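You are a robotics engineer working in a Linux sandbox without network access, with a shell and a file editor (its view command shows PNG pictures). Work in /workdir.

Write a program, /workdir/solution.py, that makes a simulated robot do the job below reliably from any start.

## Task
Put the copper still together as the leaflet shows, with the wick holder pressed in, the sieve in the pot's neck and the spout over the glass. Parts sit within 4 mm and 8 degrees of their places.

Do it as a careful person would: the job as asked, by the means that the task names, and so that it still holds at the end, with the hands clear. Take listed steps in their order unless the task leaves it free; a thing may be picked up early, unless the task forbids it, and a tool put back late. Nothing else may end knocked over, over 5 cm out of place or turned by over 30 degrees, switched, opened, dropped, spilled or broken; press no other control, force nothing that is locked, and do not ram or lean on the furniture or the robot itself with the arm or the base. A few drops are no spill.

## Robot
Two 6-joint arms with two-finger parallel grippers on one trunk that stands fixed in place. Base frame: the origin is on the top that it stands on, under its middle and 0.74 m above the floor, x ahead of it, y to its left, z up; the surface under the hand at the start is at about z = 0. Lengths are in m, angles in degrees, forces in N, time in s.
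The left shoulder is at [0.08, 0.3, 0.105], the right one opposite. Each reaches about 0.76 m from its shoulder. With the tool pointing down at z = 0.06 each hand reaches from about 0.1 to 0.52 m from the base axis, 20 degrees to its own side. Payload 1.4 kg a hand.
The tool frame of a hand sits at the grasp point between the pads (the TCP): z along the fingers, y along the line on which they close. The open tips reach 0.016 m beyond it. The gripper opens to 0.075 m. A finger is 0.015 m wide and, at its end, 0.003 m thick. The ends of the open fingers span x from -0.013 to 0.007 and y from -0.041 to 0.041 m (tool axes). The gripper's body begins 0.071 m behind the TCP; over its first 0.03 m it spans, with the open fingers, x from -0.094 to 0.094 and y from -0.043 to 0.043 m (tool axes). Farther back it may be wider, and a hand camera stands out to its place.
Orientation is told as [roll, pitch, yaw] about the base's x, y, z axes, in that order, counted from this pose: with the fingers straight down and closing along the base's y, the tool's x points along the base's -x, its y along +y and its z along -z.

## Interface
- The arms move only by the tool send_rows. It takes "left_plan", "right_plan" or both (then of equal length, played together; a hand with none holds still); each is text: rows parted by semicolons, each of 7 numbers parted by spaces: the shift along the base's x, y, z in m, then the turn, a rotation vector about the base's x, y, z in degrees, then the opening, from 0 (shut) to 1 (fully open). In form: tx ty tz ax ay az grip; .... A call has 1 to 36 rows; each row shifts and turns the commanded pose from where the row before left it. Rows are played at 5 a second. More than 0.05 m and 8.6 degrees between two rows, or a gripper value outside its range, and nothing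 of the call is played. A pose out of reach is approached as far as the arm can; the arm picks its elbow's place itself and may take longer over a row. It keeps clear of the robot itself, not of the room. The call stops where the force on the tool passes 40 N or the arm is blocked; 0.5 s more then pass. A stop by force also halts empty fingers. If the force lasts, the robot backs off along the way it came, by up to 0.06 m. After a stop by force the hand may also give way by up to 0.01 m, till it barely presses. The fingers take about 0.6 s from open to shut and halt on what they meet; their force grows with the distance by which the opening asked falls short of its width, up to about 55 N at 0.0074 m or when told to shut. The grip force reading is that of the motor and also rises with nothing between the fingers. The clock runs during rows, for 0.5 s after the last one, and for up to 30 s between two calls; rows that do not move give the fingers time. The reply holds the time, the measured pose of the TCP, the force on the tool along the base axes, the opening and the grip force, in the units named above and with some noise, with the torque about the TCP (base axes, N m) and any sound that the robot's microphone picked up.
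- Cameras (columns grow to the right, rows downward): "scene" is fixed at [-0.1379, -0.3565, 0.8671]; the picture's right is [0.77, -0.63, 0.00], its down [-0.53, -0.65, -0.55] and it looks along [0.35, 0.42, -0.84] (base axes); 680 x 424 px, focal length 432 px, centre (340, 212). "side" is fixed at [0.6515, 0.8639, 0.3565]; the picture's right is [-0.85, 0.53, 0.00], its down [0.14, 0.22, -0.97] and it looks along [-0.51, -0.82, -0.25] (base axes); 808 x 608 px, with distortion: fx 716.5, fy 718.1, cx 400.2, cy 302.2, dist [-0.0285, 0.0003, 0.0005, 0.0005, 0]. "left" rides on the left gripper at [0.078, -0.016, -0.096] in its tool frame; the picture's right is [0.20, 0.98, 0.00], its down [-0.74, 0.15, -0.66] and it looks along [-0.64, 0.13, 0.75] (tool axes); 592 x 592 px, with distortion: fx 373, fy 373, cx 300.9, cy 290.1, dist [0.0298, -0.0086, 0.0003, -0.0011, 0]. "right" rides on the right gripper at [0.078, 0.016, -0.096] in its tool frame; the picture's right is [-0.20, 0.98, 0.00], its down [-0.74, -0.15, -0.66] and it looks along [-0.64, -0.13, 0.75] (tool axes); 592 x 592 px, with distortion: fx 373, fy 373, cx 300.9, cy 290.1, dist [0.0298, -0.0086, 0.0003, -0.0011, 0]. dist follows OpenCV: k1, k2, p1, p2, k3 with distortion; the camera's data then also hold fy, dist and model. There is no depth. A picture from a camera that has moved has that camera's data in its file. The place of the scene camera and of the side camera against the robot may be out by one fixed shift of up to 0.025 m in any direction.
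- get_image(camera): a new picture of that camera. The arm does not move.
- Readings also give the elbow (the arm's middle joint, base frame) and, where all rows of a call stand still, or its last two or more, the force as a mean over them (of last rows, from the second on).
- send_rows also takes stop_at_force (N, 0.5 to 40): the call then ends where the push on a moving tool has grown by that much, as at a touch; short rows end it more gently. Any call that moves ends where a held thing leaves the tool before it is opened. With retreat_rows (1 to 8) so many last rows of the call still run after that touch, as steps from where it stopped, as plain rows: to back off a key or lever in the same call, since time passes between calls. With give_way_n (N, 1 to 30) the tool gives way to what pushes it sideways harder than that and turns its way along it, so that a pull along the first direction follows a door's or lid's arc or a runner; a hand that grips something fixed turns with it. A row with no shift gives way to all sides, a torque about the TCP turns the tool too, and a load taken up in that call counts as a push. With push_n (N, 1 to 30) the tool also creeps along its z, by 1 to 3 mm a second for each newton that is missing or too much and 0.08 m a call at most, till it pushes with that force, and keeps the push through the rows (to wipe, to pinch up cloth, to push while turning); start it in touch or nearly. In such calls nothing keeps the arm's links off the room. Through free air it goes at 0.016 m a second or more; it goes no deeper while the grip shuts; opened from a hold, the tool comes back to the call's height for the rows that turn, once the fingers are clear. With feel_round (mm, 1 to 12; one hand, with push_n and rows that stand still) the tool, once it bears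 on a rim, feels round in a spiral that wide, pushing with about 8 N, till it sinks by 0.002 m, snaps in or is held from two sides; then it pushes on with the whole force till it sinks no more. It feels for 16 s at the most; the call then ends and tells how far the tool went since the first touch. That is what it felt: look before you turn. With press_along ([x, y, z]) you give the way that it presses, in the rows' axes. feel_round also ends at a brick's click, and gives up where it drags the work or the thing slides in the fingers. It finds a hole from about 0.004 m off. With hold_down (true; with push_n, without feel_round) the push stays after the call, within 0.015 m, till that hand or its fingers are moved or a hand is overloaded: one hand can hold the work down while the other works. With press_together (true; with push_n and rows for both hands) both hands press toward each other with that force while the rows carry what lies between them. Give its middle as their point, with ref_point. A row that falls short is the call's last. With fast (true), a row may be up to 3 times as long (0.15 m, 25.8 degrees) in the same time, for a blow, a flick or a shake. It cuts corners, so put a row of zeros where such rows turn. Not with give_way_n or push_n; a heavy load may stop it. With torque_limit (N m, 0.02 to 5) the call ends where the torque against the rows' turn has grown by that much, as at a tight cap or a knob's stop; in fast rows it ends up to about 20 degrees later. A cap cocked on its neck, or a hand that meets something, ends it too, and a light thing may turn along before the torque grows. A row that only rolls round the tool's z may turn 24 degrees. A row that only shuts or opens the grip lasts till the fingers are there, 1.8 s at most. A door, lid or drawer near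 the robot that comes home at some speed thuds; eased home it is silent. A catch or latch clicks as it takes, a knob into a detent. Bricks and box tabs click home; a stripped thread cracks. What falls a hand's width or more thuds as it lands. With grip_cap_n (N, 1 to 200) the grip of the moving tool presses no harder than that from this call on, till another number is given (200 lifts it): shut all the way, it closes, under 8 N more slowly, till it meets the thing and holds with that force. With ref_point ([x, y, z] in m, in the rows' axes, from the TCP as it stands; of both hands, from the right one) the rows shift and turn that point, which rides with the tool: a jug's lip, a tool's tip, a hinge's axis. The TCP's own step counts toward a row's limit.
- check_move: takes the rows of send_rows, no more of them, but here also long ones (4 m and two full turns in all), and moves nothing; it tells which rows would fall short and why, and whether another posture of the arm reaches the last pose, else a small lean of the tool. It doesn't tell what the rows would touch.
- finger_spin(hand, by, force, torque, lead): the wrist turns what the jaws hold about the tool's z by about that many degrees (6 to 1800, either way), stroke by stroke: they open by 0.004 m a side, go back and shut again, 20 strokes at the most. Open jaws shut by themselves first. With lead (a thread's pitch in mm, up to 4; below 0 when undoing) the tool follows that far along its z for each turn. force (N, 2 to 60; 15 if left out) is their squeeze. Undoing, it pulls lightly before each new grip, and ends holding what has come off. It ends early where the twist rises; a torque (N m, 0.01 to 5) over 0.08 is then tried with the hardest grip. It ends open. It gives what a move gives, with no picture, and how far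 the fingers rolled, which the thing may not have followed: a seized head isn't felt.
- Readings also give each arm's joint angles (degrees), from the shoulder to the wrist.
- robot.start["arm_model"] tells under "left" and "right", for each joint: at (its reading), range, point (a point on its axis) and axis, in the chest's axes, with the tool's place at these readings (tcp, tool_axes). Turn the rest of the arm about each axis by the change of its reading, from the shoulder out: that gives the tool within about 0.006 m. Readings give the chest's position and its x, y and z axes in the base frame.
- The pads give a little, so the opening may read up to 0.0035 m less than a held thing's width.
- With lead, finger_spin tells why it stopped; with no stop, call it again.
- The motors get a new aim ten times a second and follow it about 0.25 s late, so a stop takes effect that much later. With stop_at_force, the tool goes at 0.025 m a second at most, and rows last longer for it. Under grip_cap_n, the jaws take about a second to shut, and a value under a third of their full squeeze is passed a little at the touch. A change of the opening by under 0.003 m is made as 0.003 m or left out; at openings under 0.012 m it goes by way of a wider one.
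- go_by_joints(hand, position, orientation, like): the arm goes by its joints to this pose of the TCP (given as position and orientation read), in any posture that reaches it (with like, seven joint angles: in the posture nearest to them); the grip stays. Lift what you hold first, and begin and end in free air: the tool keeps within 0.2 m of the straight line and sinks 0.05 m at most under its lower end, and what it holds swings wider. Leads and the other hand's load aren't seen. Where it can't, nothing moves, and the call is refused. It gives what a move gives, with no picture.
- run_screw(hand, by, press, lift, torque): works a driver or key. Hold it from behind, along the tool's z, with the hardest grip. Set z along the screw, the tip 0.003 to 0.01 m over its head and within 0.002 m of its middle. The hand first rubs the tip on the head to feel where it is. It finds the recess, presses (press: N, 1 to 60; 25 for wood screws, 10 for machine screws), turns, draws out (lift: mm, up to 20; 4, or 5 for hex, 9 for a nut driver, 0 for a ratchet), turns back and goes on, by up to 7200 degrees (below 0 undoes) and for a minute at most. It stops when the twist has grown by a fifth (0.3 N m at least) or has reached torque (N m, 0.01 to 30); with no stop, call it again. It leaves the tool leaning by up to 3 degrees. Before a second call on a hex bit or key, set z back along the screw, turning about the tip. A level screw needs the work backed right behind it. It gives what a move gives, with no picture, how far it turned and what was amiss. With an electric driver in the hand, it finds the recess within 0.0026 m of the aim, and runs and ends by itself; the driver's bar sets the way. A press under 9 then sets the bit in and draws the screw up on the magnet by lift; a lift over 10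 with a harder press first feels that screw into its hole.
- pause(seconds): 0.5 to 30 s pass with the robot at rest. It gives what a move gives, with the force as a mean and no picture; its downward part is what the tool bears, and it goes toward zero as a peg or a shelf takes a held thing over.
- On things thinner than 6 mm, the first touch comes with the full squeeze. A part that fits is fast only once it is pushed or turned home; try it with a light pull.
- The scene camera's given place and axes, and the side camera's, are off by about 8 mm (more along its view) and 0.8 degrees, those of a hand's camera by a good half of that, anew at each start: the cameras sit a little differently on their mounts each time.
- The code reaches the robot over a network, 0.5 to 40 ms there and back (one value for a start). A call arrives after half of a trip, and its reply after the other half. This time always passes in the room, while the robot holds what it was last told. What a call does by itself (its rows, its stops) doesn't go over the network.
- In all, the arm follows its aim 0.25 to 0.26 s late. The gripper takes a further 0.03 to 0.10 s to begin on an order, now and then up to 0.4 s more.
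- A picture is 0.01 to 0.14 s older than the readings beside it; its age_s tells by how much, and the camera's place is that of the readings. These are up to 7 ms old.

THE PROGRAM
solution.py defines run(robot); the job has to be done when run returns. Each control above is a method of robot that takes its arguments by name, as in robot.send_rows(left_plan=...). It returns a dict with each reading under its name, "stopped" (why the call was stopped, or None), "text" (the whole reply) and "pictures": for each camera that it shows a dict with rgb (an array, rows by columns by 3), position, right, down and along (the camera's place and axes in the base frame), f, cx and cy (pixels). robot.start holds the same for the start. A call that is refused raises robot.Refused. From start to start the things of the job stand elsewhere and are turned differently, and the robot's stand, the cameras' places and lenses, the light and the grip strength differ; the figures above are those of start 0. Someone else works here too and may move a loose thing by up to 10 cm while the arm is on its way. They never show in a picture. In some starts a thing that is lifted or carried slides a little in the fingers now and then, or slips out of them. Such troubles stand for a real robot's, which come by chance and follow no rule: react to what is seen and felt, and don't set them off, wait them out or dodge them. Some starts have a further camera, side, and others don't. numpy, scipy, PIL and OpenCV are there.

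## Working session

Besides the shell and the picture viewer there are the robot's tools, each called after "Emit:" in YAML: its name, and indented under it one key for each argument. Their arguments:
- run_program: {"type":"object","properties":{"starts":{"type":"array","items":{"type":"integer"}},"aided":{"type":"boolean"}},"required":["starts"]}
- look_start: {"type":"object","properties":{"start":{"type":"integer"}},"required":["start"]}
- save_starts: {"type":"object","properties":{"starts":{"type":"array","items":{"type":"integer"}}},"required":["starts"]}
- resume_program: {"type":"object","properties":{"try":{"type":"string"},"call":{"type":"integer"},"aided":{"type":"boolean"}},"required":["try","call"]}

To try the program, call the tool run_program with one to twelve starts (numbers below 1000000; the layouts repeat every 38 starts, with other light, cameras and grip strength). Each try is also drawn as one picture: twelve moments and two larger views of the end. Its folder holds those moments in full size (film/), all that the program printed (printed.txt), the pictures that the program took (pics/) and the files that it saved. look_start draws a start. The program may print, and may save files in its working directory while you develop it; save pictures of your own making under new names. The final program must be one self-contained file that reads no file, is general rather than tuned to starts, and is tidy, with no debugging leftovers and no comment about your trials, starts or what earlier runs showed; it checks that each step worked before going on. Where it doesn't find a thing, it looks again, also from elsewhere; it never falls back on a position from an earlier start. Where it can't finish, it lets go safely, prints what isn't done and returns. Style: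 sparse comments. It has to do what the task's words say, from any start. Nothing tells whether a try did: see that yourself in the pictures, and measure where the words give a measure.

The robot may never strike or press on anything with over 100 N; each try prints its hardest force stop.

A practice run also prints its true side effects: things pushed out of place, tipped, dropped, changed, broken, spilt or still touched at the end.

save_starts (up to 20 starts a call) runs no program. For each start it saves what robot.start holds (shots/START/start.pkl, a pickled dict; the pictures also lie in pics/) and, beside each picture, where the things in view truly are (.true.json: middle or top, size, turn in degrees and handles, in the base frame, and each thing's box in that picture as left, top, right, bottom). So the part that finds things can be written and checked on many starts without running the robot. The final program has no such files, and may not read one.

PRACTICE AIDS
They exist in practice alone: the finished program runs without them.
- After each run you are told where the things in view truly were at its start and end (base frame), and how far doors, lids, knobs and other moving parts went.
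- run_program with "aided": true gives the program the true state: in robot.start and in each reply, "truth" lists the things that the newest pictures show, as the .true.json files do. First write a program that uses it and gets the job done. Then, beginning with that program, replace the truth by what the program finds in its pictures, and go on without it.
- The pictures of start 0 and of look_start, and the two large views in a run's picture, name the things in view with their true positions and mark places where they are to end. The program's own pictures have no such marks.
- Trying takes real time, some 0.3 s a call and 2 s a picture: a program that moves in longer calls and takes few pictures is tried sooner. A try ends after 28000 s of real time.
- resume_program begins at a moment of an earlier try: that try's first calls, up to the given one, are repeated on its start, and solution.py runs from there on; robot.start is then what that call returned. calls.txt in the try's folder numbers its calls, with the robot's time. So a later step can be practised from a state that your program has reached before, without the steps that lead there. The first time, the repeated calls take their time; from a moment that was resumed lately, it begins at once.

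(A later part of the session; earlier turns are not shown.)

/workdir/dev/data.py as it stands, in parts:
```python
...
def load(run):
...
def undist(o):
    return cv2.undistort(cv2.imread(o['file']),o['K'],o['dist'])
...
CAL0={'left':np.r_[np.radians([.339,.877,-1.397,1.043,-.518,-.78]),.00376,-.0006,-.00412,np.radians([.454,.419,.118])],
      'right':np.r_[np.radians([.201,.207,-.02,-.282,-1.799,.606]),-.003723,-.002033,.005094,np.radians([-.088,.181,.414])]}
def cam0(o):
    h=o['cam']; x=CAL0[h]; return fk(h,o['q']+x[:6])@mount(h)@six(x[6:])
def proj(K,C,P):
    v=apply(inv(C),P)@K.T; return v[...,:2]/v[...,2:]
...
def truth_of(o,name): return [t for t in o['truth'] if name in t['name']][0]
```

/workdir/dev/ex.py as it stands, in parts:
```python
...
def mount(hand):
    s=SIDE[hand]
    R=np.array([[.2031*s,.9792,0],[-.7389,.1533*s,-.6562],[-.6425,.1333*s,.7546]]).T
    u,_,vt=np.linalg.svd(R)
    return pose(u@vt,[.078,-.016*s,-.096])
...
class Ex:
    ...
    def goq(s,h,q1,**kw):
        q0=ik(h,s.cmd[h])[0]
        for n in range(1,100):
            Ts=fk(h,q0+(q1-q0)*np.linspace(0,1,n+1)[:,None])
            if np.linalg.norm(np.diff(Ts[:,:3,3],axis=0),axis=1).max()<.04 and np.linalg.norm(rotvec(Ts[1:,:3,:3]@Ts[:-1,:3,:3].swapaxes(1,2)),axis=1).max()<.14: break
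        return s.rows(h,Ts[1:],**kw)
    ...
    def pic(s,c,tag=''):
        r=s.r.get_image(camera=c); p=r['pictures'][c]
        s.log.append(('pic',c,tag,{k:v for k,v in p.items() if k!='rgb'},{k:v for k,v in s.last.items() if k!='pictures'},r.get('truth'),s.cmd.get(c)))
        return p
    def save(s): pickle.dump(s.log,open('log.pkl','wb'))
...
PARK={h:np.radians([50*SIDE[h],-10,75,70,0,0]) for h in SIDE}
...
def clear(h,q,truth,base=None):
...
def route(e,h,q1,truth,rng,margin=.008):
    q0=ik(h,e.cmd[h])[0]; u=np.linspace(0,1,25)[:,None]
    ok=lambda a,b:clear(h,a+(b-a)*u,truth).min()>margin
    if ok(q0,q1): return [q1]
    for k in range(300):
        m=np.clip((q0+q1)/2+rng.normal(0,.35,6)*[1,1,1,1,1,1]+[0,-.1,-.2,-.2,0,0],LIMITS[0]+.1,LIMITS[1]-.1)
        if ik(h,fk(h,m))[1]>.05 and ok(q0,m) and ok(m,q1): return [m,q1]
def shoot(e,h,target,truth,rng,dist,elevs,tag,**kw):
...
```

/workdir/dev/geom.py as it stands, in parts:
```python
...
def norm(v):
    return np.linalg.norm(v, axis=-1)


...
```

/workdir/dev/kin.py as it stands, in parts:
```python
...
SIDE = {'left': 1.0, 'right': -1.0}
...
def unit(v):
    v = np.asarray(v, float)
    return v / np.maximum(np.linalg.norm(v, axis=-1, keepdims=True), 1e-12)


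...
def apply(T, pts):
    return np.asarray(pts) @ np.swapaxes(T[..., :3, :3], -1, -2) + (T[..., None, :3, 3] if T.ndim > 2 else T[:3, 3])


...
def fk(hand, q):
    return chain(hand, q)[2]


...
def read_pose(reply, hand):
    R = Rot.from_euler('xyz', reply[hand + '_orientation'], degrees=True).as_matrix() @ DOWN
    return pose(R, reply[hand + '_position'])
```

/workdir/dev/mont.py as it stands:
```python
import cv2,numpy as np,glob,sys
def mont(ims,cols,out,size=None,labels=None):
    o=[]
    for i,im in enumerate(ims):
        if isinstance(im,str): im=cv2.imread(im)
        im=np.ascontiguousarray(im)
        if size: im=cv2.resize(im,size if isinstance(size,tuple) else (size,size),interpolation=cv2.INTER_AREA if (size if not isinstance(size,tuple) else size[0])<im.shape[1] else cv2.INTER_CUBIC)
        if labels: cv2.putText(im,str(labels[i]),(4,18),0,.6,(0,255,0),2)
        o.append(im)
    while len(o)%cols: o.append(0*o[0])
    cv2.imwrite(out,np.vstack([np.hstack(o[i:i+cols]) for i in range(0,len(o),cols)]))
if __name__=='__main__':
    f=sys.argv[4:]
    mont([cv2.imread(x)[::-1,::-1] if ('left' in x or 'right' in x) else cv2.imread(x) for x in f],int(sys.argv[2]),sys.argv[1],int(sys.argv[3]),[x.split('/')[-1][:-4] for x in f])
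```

View /workdir/tmp/a.jpg

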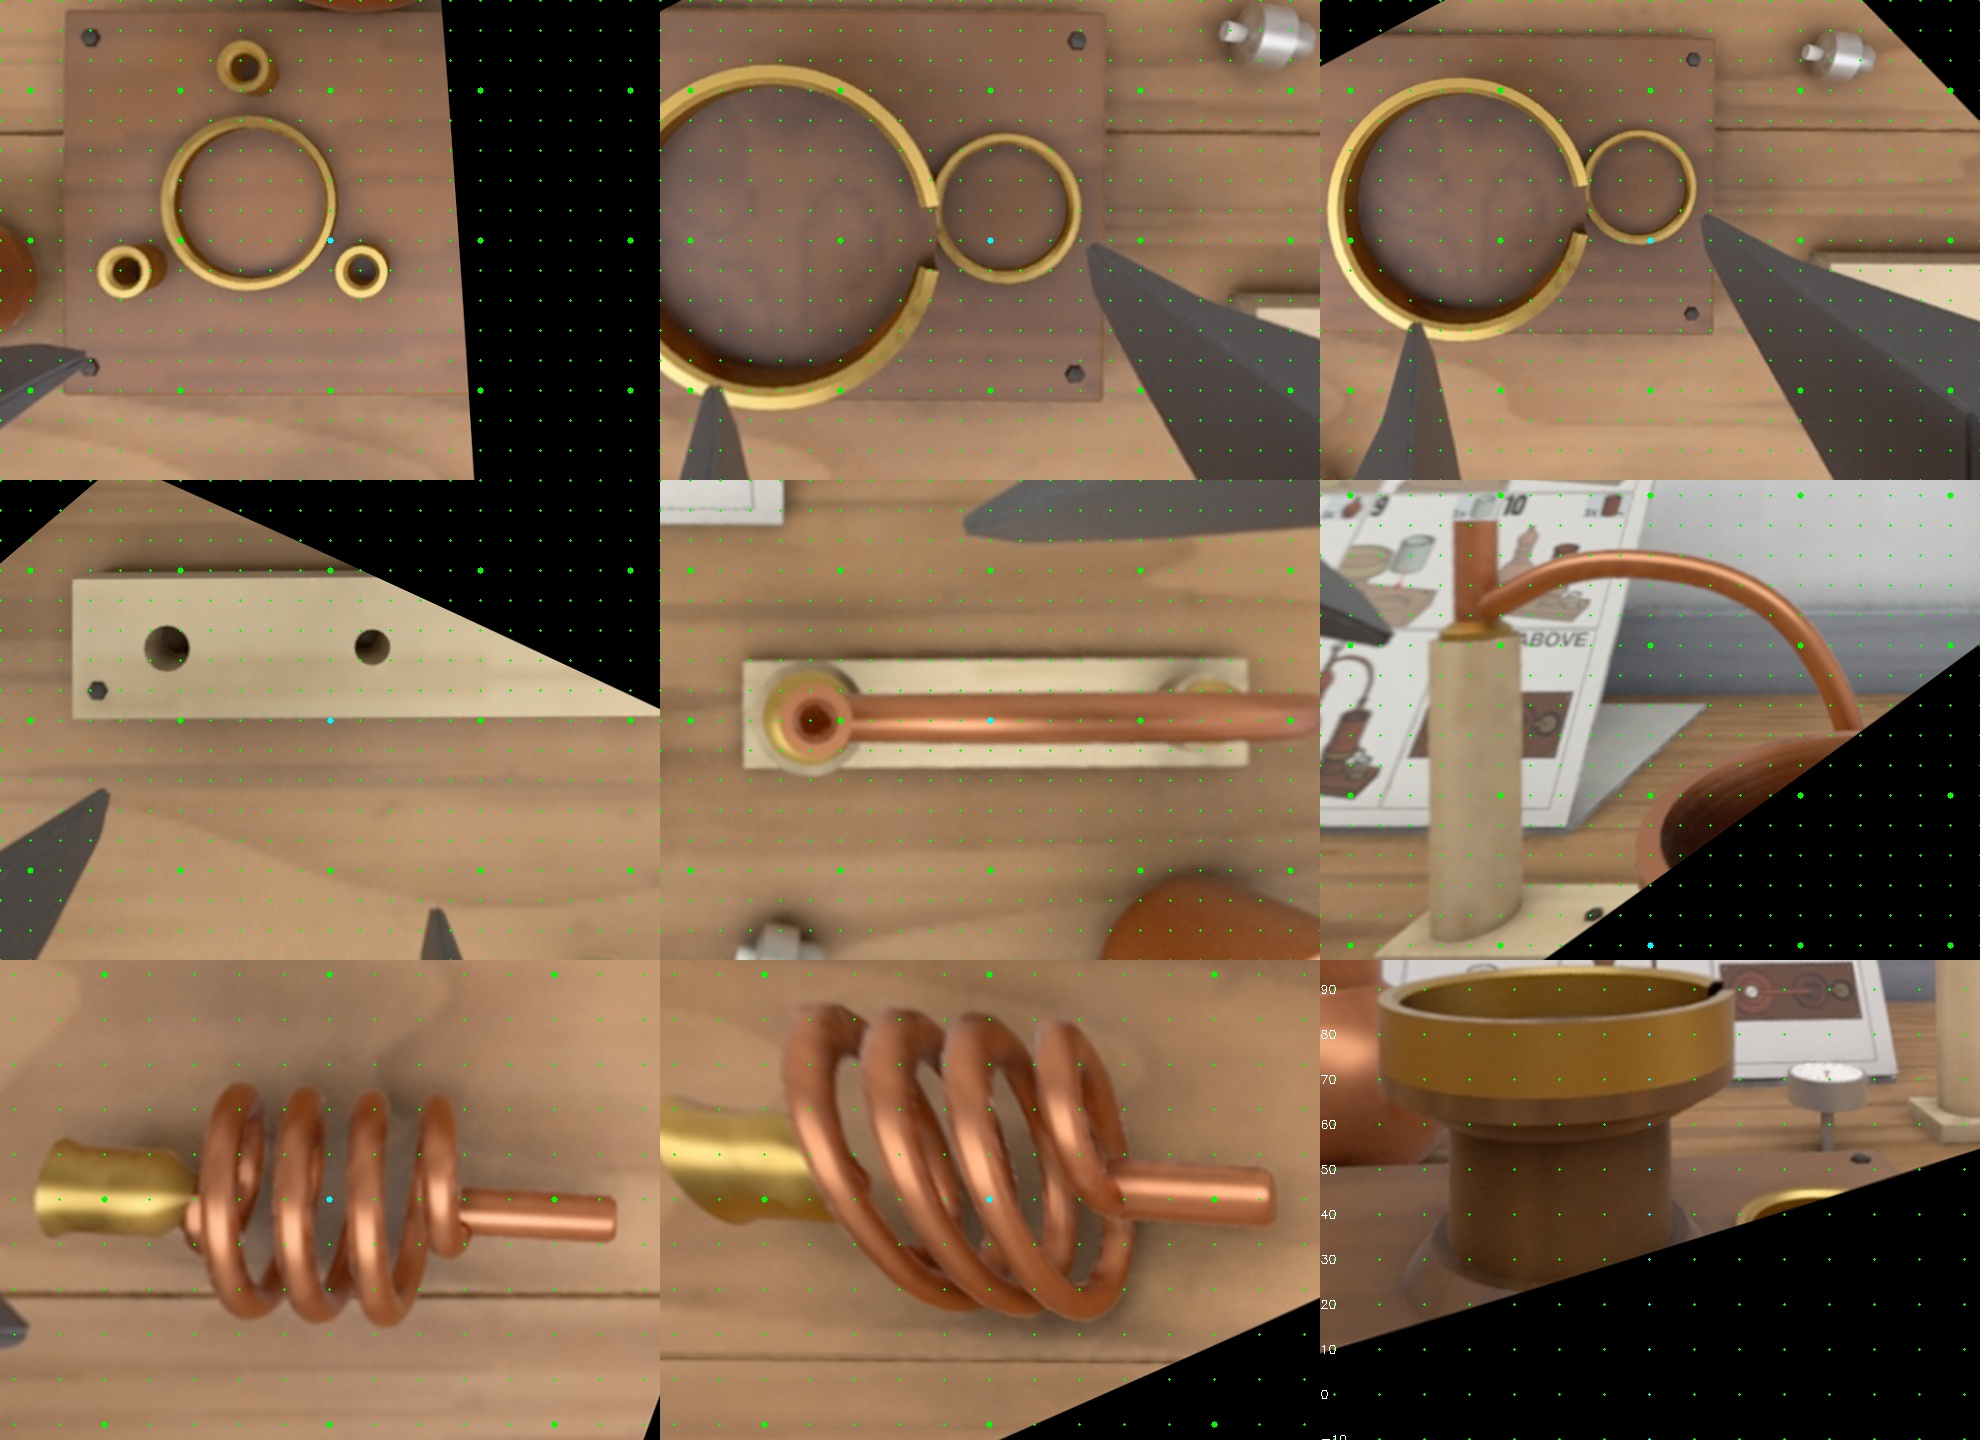

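```bash
cd /workdir; cat > solution.py <<'EOF'
import sys; sys.path.insert(0,'/workdir/dev')
from ex import *
def run(robot):
    e=Ex(robot); rng=np.random.default_rng(0); truth=robot.start['truth']
    truth=list({t['name']:t for t in truth}.values())
    HOME=np.radians([0,10,70,60,0,0])
    for h in SIDE: e.goq(h,np.radians([0,15,70,70,0,0])); e.goq(h,HOME)
    if truth[0]['centre'][1]<0:
        e.goq('left',np.radians([-40,-15,75,55,-25,20])); print(apply(e.cmd['left']@mount('left'),[[0,0,0],[0,-.1,.25]]))
        tgt=apply(e.cmd['left']@mount('left'),[[0,-.11,.27]])[0]
    for h in SIDE: e.goq(h,HOME); e.goq(h,PARK[h])
    h='right'
    for t in truth:
        if t['name'] not in('wick holder','round thermometer','copper coil','swan neck pipe','copper cooling pail','small glass'): continue
        s=max(t['size']); d=(.11+.5*s,.16+.6*s)
        print(t['name'],shoot(e,h,t['centre'],truth,rng,d,[(5,25),(15,35),(25,40),(30,50),(45,65),(65,89)],t['name']))
    for a in route(e,h,HOME,truth,rng): e.goq(h,a)
    e.goq('left',HOME); e.goq('left',np.radians([-30,-10,70,35,-40,15]))
    tgt=apply(e.cmd['left']@mount('left'),[[0,-.105,.25]])[0]; print(tgt)
    q=np.radians(rng.uniform([0,-40,30,-60,-80,-115],[110,80,140,84,80,115],(1500000,6)))
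    T=fk(h,q); ok=(np.linalg.norm(apply(T,[[-.01,0,-.06]])[:,0]-tgt,axis=1)<.025); q=q[ok]; q=q[clear(h,q,truth)>.02]; T=fk(h,q); print(len(q))
    v=unit(tgt-(e.cmd['left']@mount('left'))[:3,3])
    for ax in ([1,0,0],[-1,0,0],[0,1,0],[0,-1,0],[.6,.6,-.5],[-.6,.6,-.5],[0,0,-1]):
        for i in np.argsort(-(T[:,:3,:3]@unit(ax))@v)[:5]:
            p=route(e,h,q[i],truth,rng)
            if p:
                for a in p: e.goq(h,a)
                e.pic('left','grip'); break
    e.save()
EOF
```

```text
(no output)
```

Emit:
run_program:
  starts: [12]
  aided: true

```text
start 12: the program ran to its end; ended at 210 s after 107 calls; force stops 0; side effects: none; picture: runs/007_start12/film.png
truly, at the start (base frame, m): spirit burner middle [0.197, -0.01, 0.015], turned -177.0 degrees; iron trivet middle [0.467, 0.034, 0.034], turned 169.0 degrees; copper pot middle [0.5, 0.312, 0.045], turned 146.0 degrees; herb sieve middle [0.225, 0.22, 0.019], turned 134.0 degrees; copper column middle [0.348, 0.31, 0.029], turned 78.0 degrees; copper onion dome middle [0.477, 0.162, 0.037], turned -30.0 degrees; small glass middle [0.148, -0.24, 0.02], turned -111.0 degrees; copper cooling pail middle [0.377, -0.443, 0.045], turned 74.0 degrees; copper coil middle [0.211, -0.467, 0.024], turned -95.0 degrees; swan neck pipe middle [0.47, -0.335, 0.077], turned -90.0 degrees; round thermometer middle [0.332, -0.222, 0.015], turned 88.0 degrees; wick holder middle [0.179, -0.307, 0.011], turned 140.0 degrees; leaflet middle [0.649, -0.05, 0.133], turned -90.0 degrees
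truly, at the end (base frame, m): spirit burner middle [0.197, -0.01, 0.015], turned -177.0 degrees; iron trivet middle [0.467, 0.034, 0.034], turned 169.0 degrees; copper pot middle [0.5, 0.312, 0.045], turned 146.0 degrees; herb sieve middle [0.225, 0.22, 0.019], turned 134.0 degrees; copper column middle [0.348, 0.31, 0.029], turned 78.0 degrees; copper onion dome middle [0.477, 0.162, 0.037], turned -30.0 degrees; small glass middle [0.225, -0.205, 0.02], turned -111.0 degrees; copper cooling pail middle [0.377, -0.443, 0.045], turned 74.0 degrees; copper coil middle [0.211, -0.467, 0.024], turned -95.0 degrees; swan neck pipe middle [0.47, -0.335, 0.077], turned -90.0 degrees; round thermometer middle [0.332, -0.222, 0.015], turned 88.0 degrees; wick holder middle [0.179, -0.307, 0.011], turned 140.0 degrees
[[ 0.22354319  0.15556583  0.36263501]
 [ 0.33166626 -0.09053178  0.34697078]]
small glass 6
copper cooling pail 6
copper coil 6
swan neck pipe 6
round thermometer 3
wick holder 3
[ 0.37828421 -0.11713386  0.47330899]
335
```

```bash
cd /workdir/dev; python3 -c "
from data import *
from mont import mont
V=load(7)
for i,o in enumerate(V): print(i,o['tag'],end='; ')
def crop(i):
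    im=cv2.imread(V[i]['file'])[::-1,::-1]
    return im[262:592,126:456] if V[i]['tag']!='grip' else cv2.resize(im[192:,96:496],(330,330))
idx=[i for i,o in enumerate(V) if o['tag'] not in ('small glass','copper cooling pail')]
mont([crop(i) for i in idx],6,'../tmp/a.jpg',labels=idx)
"
```

```text
0 small glass; 1 small glass; 2 small glass; 3 small glass; 4 small glass; 5 small glass; 6 copper cooling pail; 7 copper cooling pail; 8 copper cooling pail; 9 copper cooling pail; 10 copper cooling pail; 11 copper cooling pail; 12 copper coil; 13 copper coil; 14 copper coil; 15 copper coil; 16 copper coil; 17 copper coil; 18 swan neck pipe; 19 swan neck pipe; 20 swan neck pipe; 21 swan neck pipe; 22 swan neck pipe; 23 swan neck pipe; 24 round thermometer; 25 round thermometer; 26 round thermometer; 27 wick holder; 28 wick holder; 29 wick holder; 30 grip; 31 grip; 32 grip; 33 grip; 34 grip; 35 grip; 36 grip; 
```

View /workdir/tmp/a.jpg

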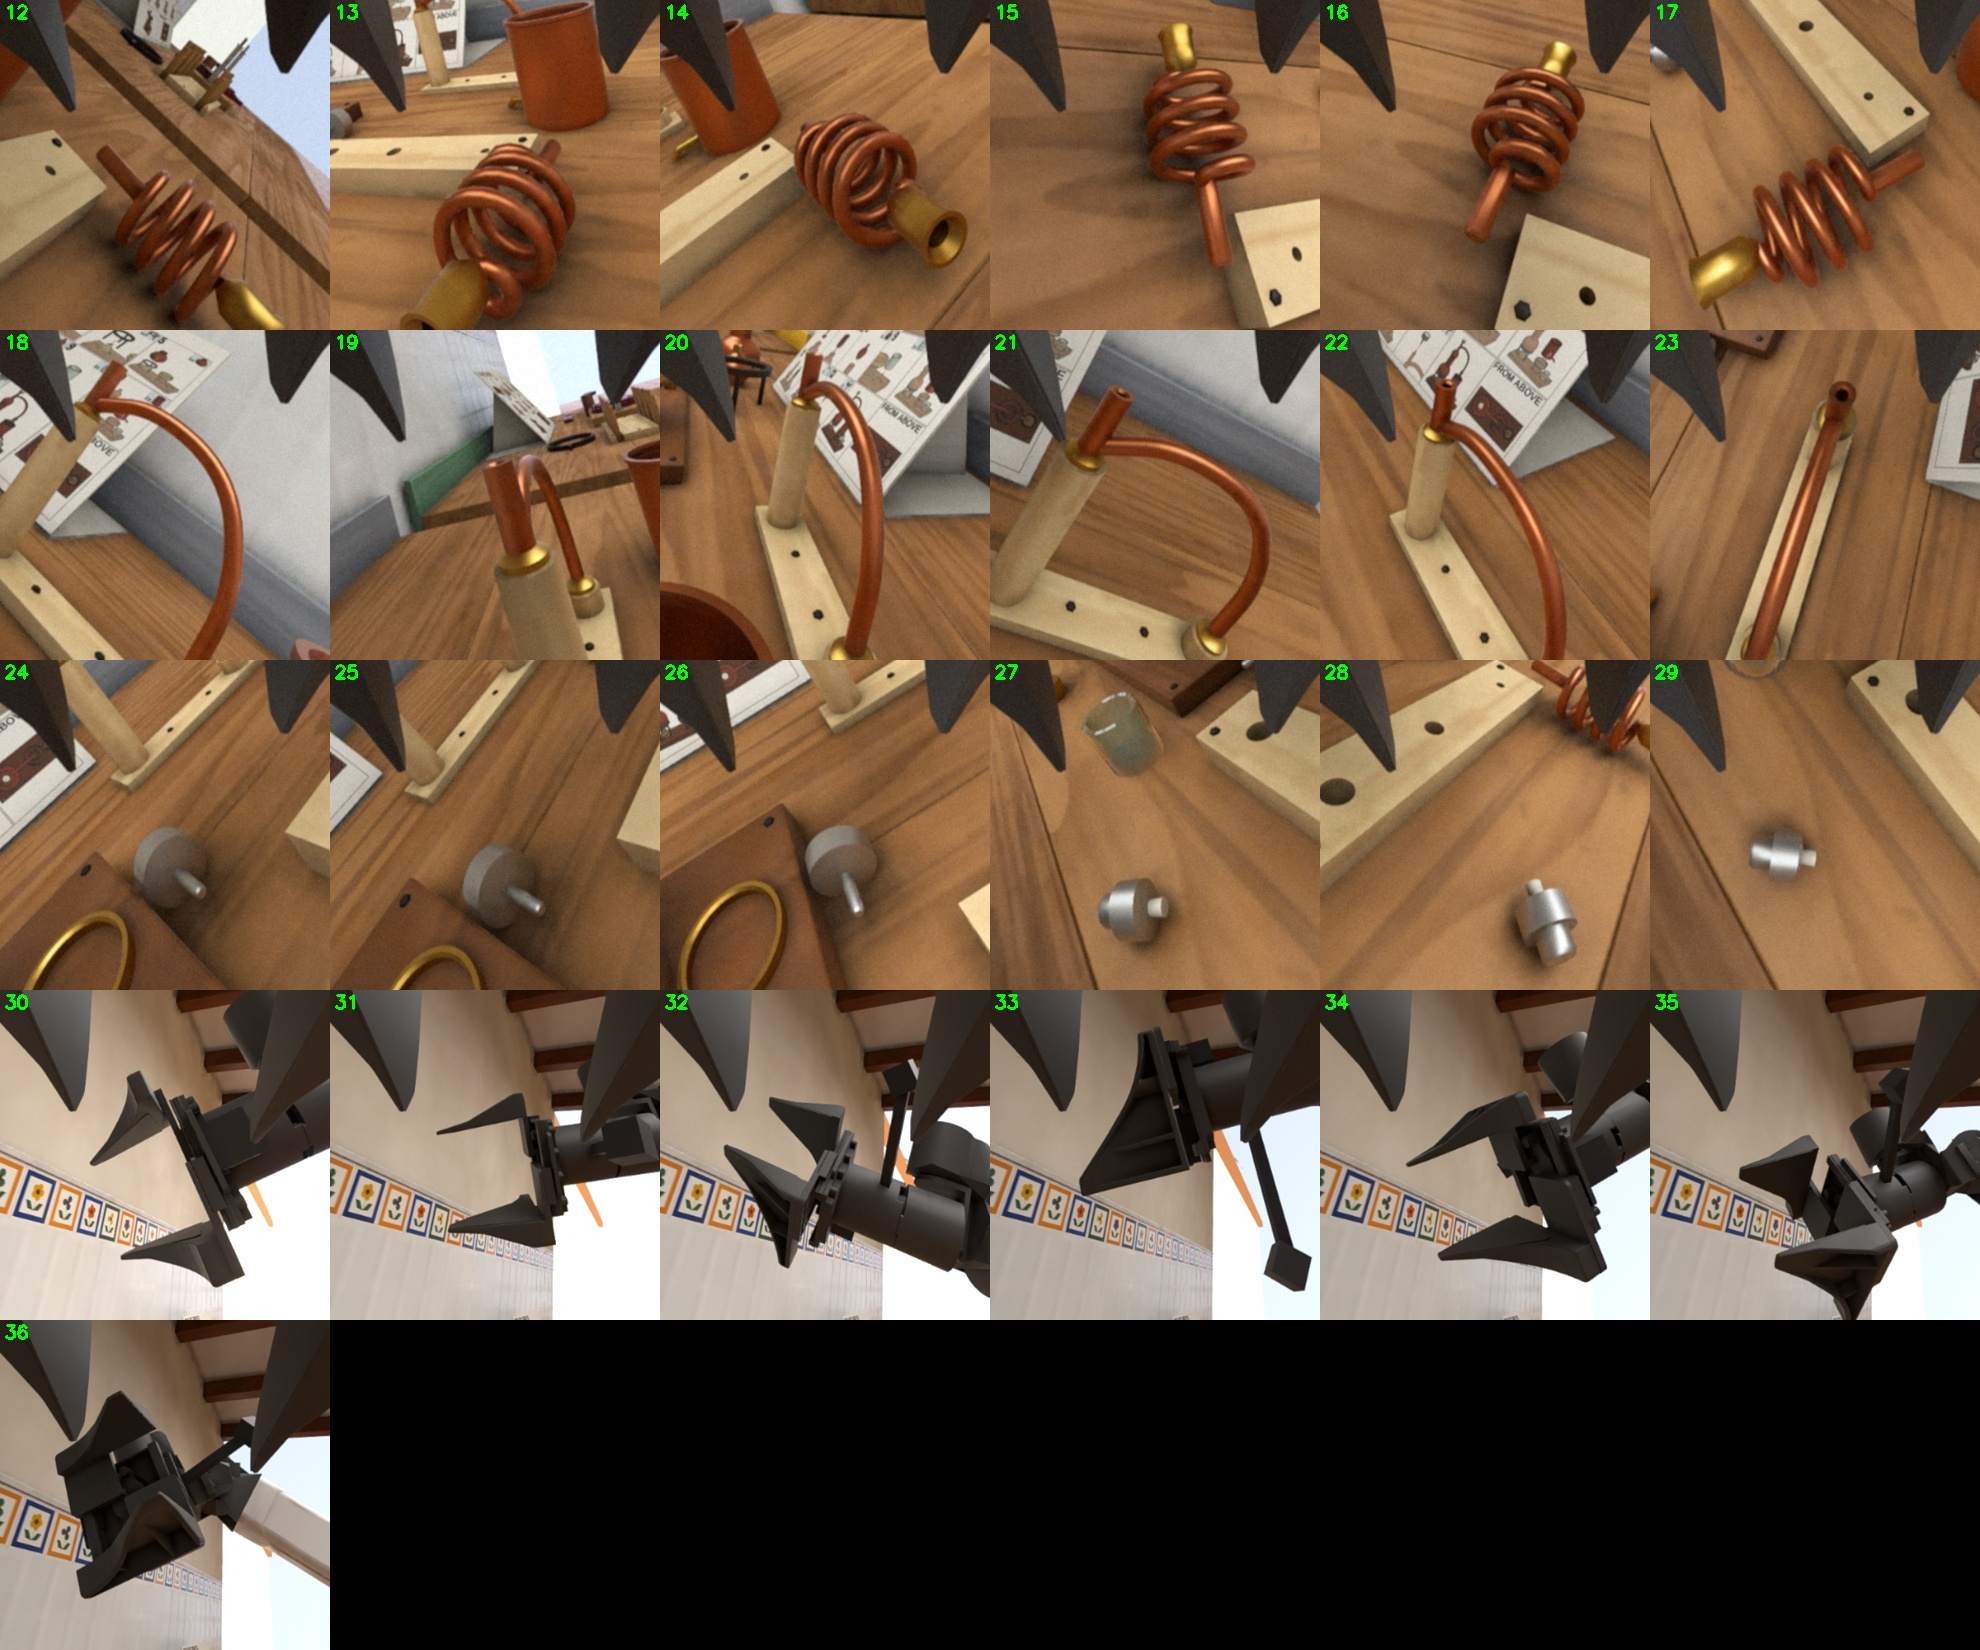

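```bash
cd /workdir/dev; cat >> data.py <<'EOF'
def plane(o,C,org,ex,ey,X,Y,s,gamma=.6):
    yy,xx=np.mgrid[Y[1]:Y[0]:-1/s,X[0]:X[1]:1/s]
    uv=proj(o['K'],C,np.asarray(org)+xx[...,None]*1e-3*np.asarray(ex)+yy[...,None]*1e-3*np.asarray(ey)).astype('f')
    im=cv2.remap(undist(o),uv[...,0],uv[...,1],cv2.INTER_CUBIC); im=(255*(im/255)**gamma).astype('u1')
    for a in range(-300,301,10):
        for b in range(-300,301,10): cv2.circle(im,(int((a-X[0])*s),int((Y[1]-b)*s)),1 if a%50 or b%50 else 3,(0,255,0) if a or b else (255,0,255),-1)
    return im
EOF
python3 -c "
from data import *
from mont import mont
V=load(7); U=load(6)
def g(i,org,ex,X):
    o=V[i]; C=inv(read_pose(o['reply'],'right'))@o['C']; print(i,C[:3,3]); return plane(o,C,org,ex,[0,0,-1],X,(-30,190),2.75)
def own(o,y): return plane(o,inv(fk(o['cam'],o['q']+CAL0[o['cam']][:6]))@cam0(o),[0,y,0],[1,0,0],[0,0,-1],(-90,20),(-25,85),5.5)
o=V[29]; t=truth_of(o,'wick'); a=np.radians(t['yaw'])
ims=[g(33,[0,-.04,0],[1,0,0],(-110,110)),g(33,[0,0,0],[1,0,0],(-110,110)),g(31,[-.0,0,0],[0,1,0],(-110,110)),g(30,[-.0,0,0],[0,1,0],(-110,110)),own(U[0],.0375),own(U[8],-.028)]
mont(ims,3,'../tmp/a.jpg',size=605)
"
```

```text
33 [-0.002  0.259 -0.062]
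33 [-0.002  0.259 -0.062]
31 [ 0.266  0.04  -0.033]
30 [-0.267  0.018 -0.073]
```

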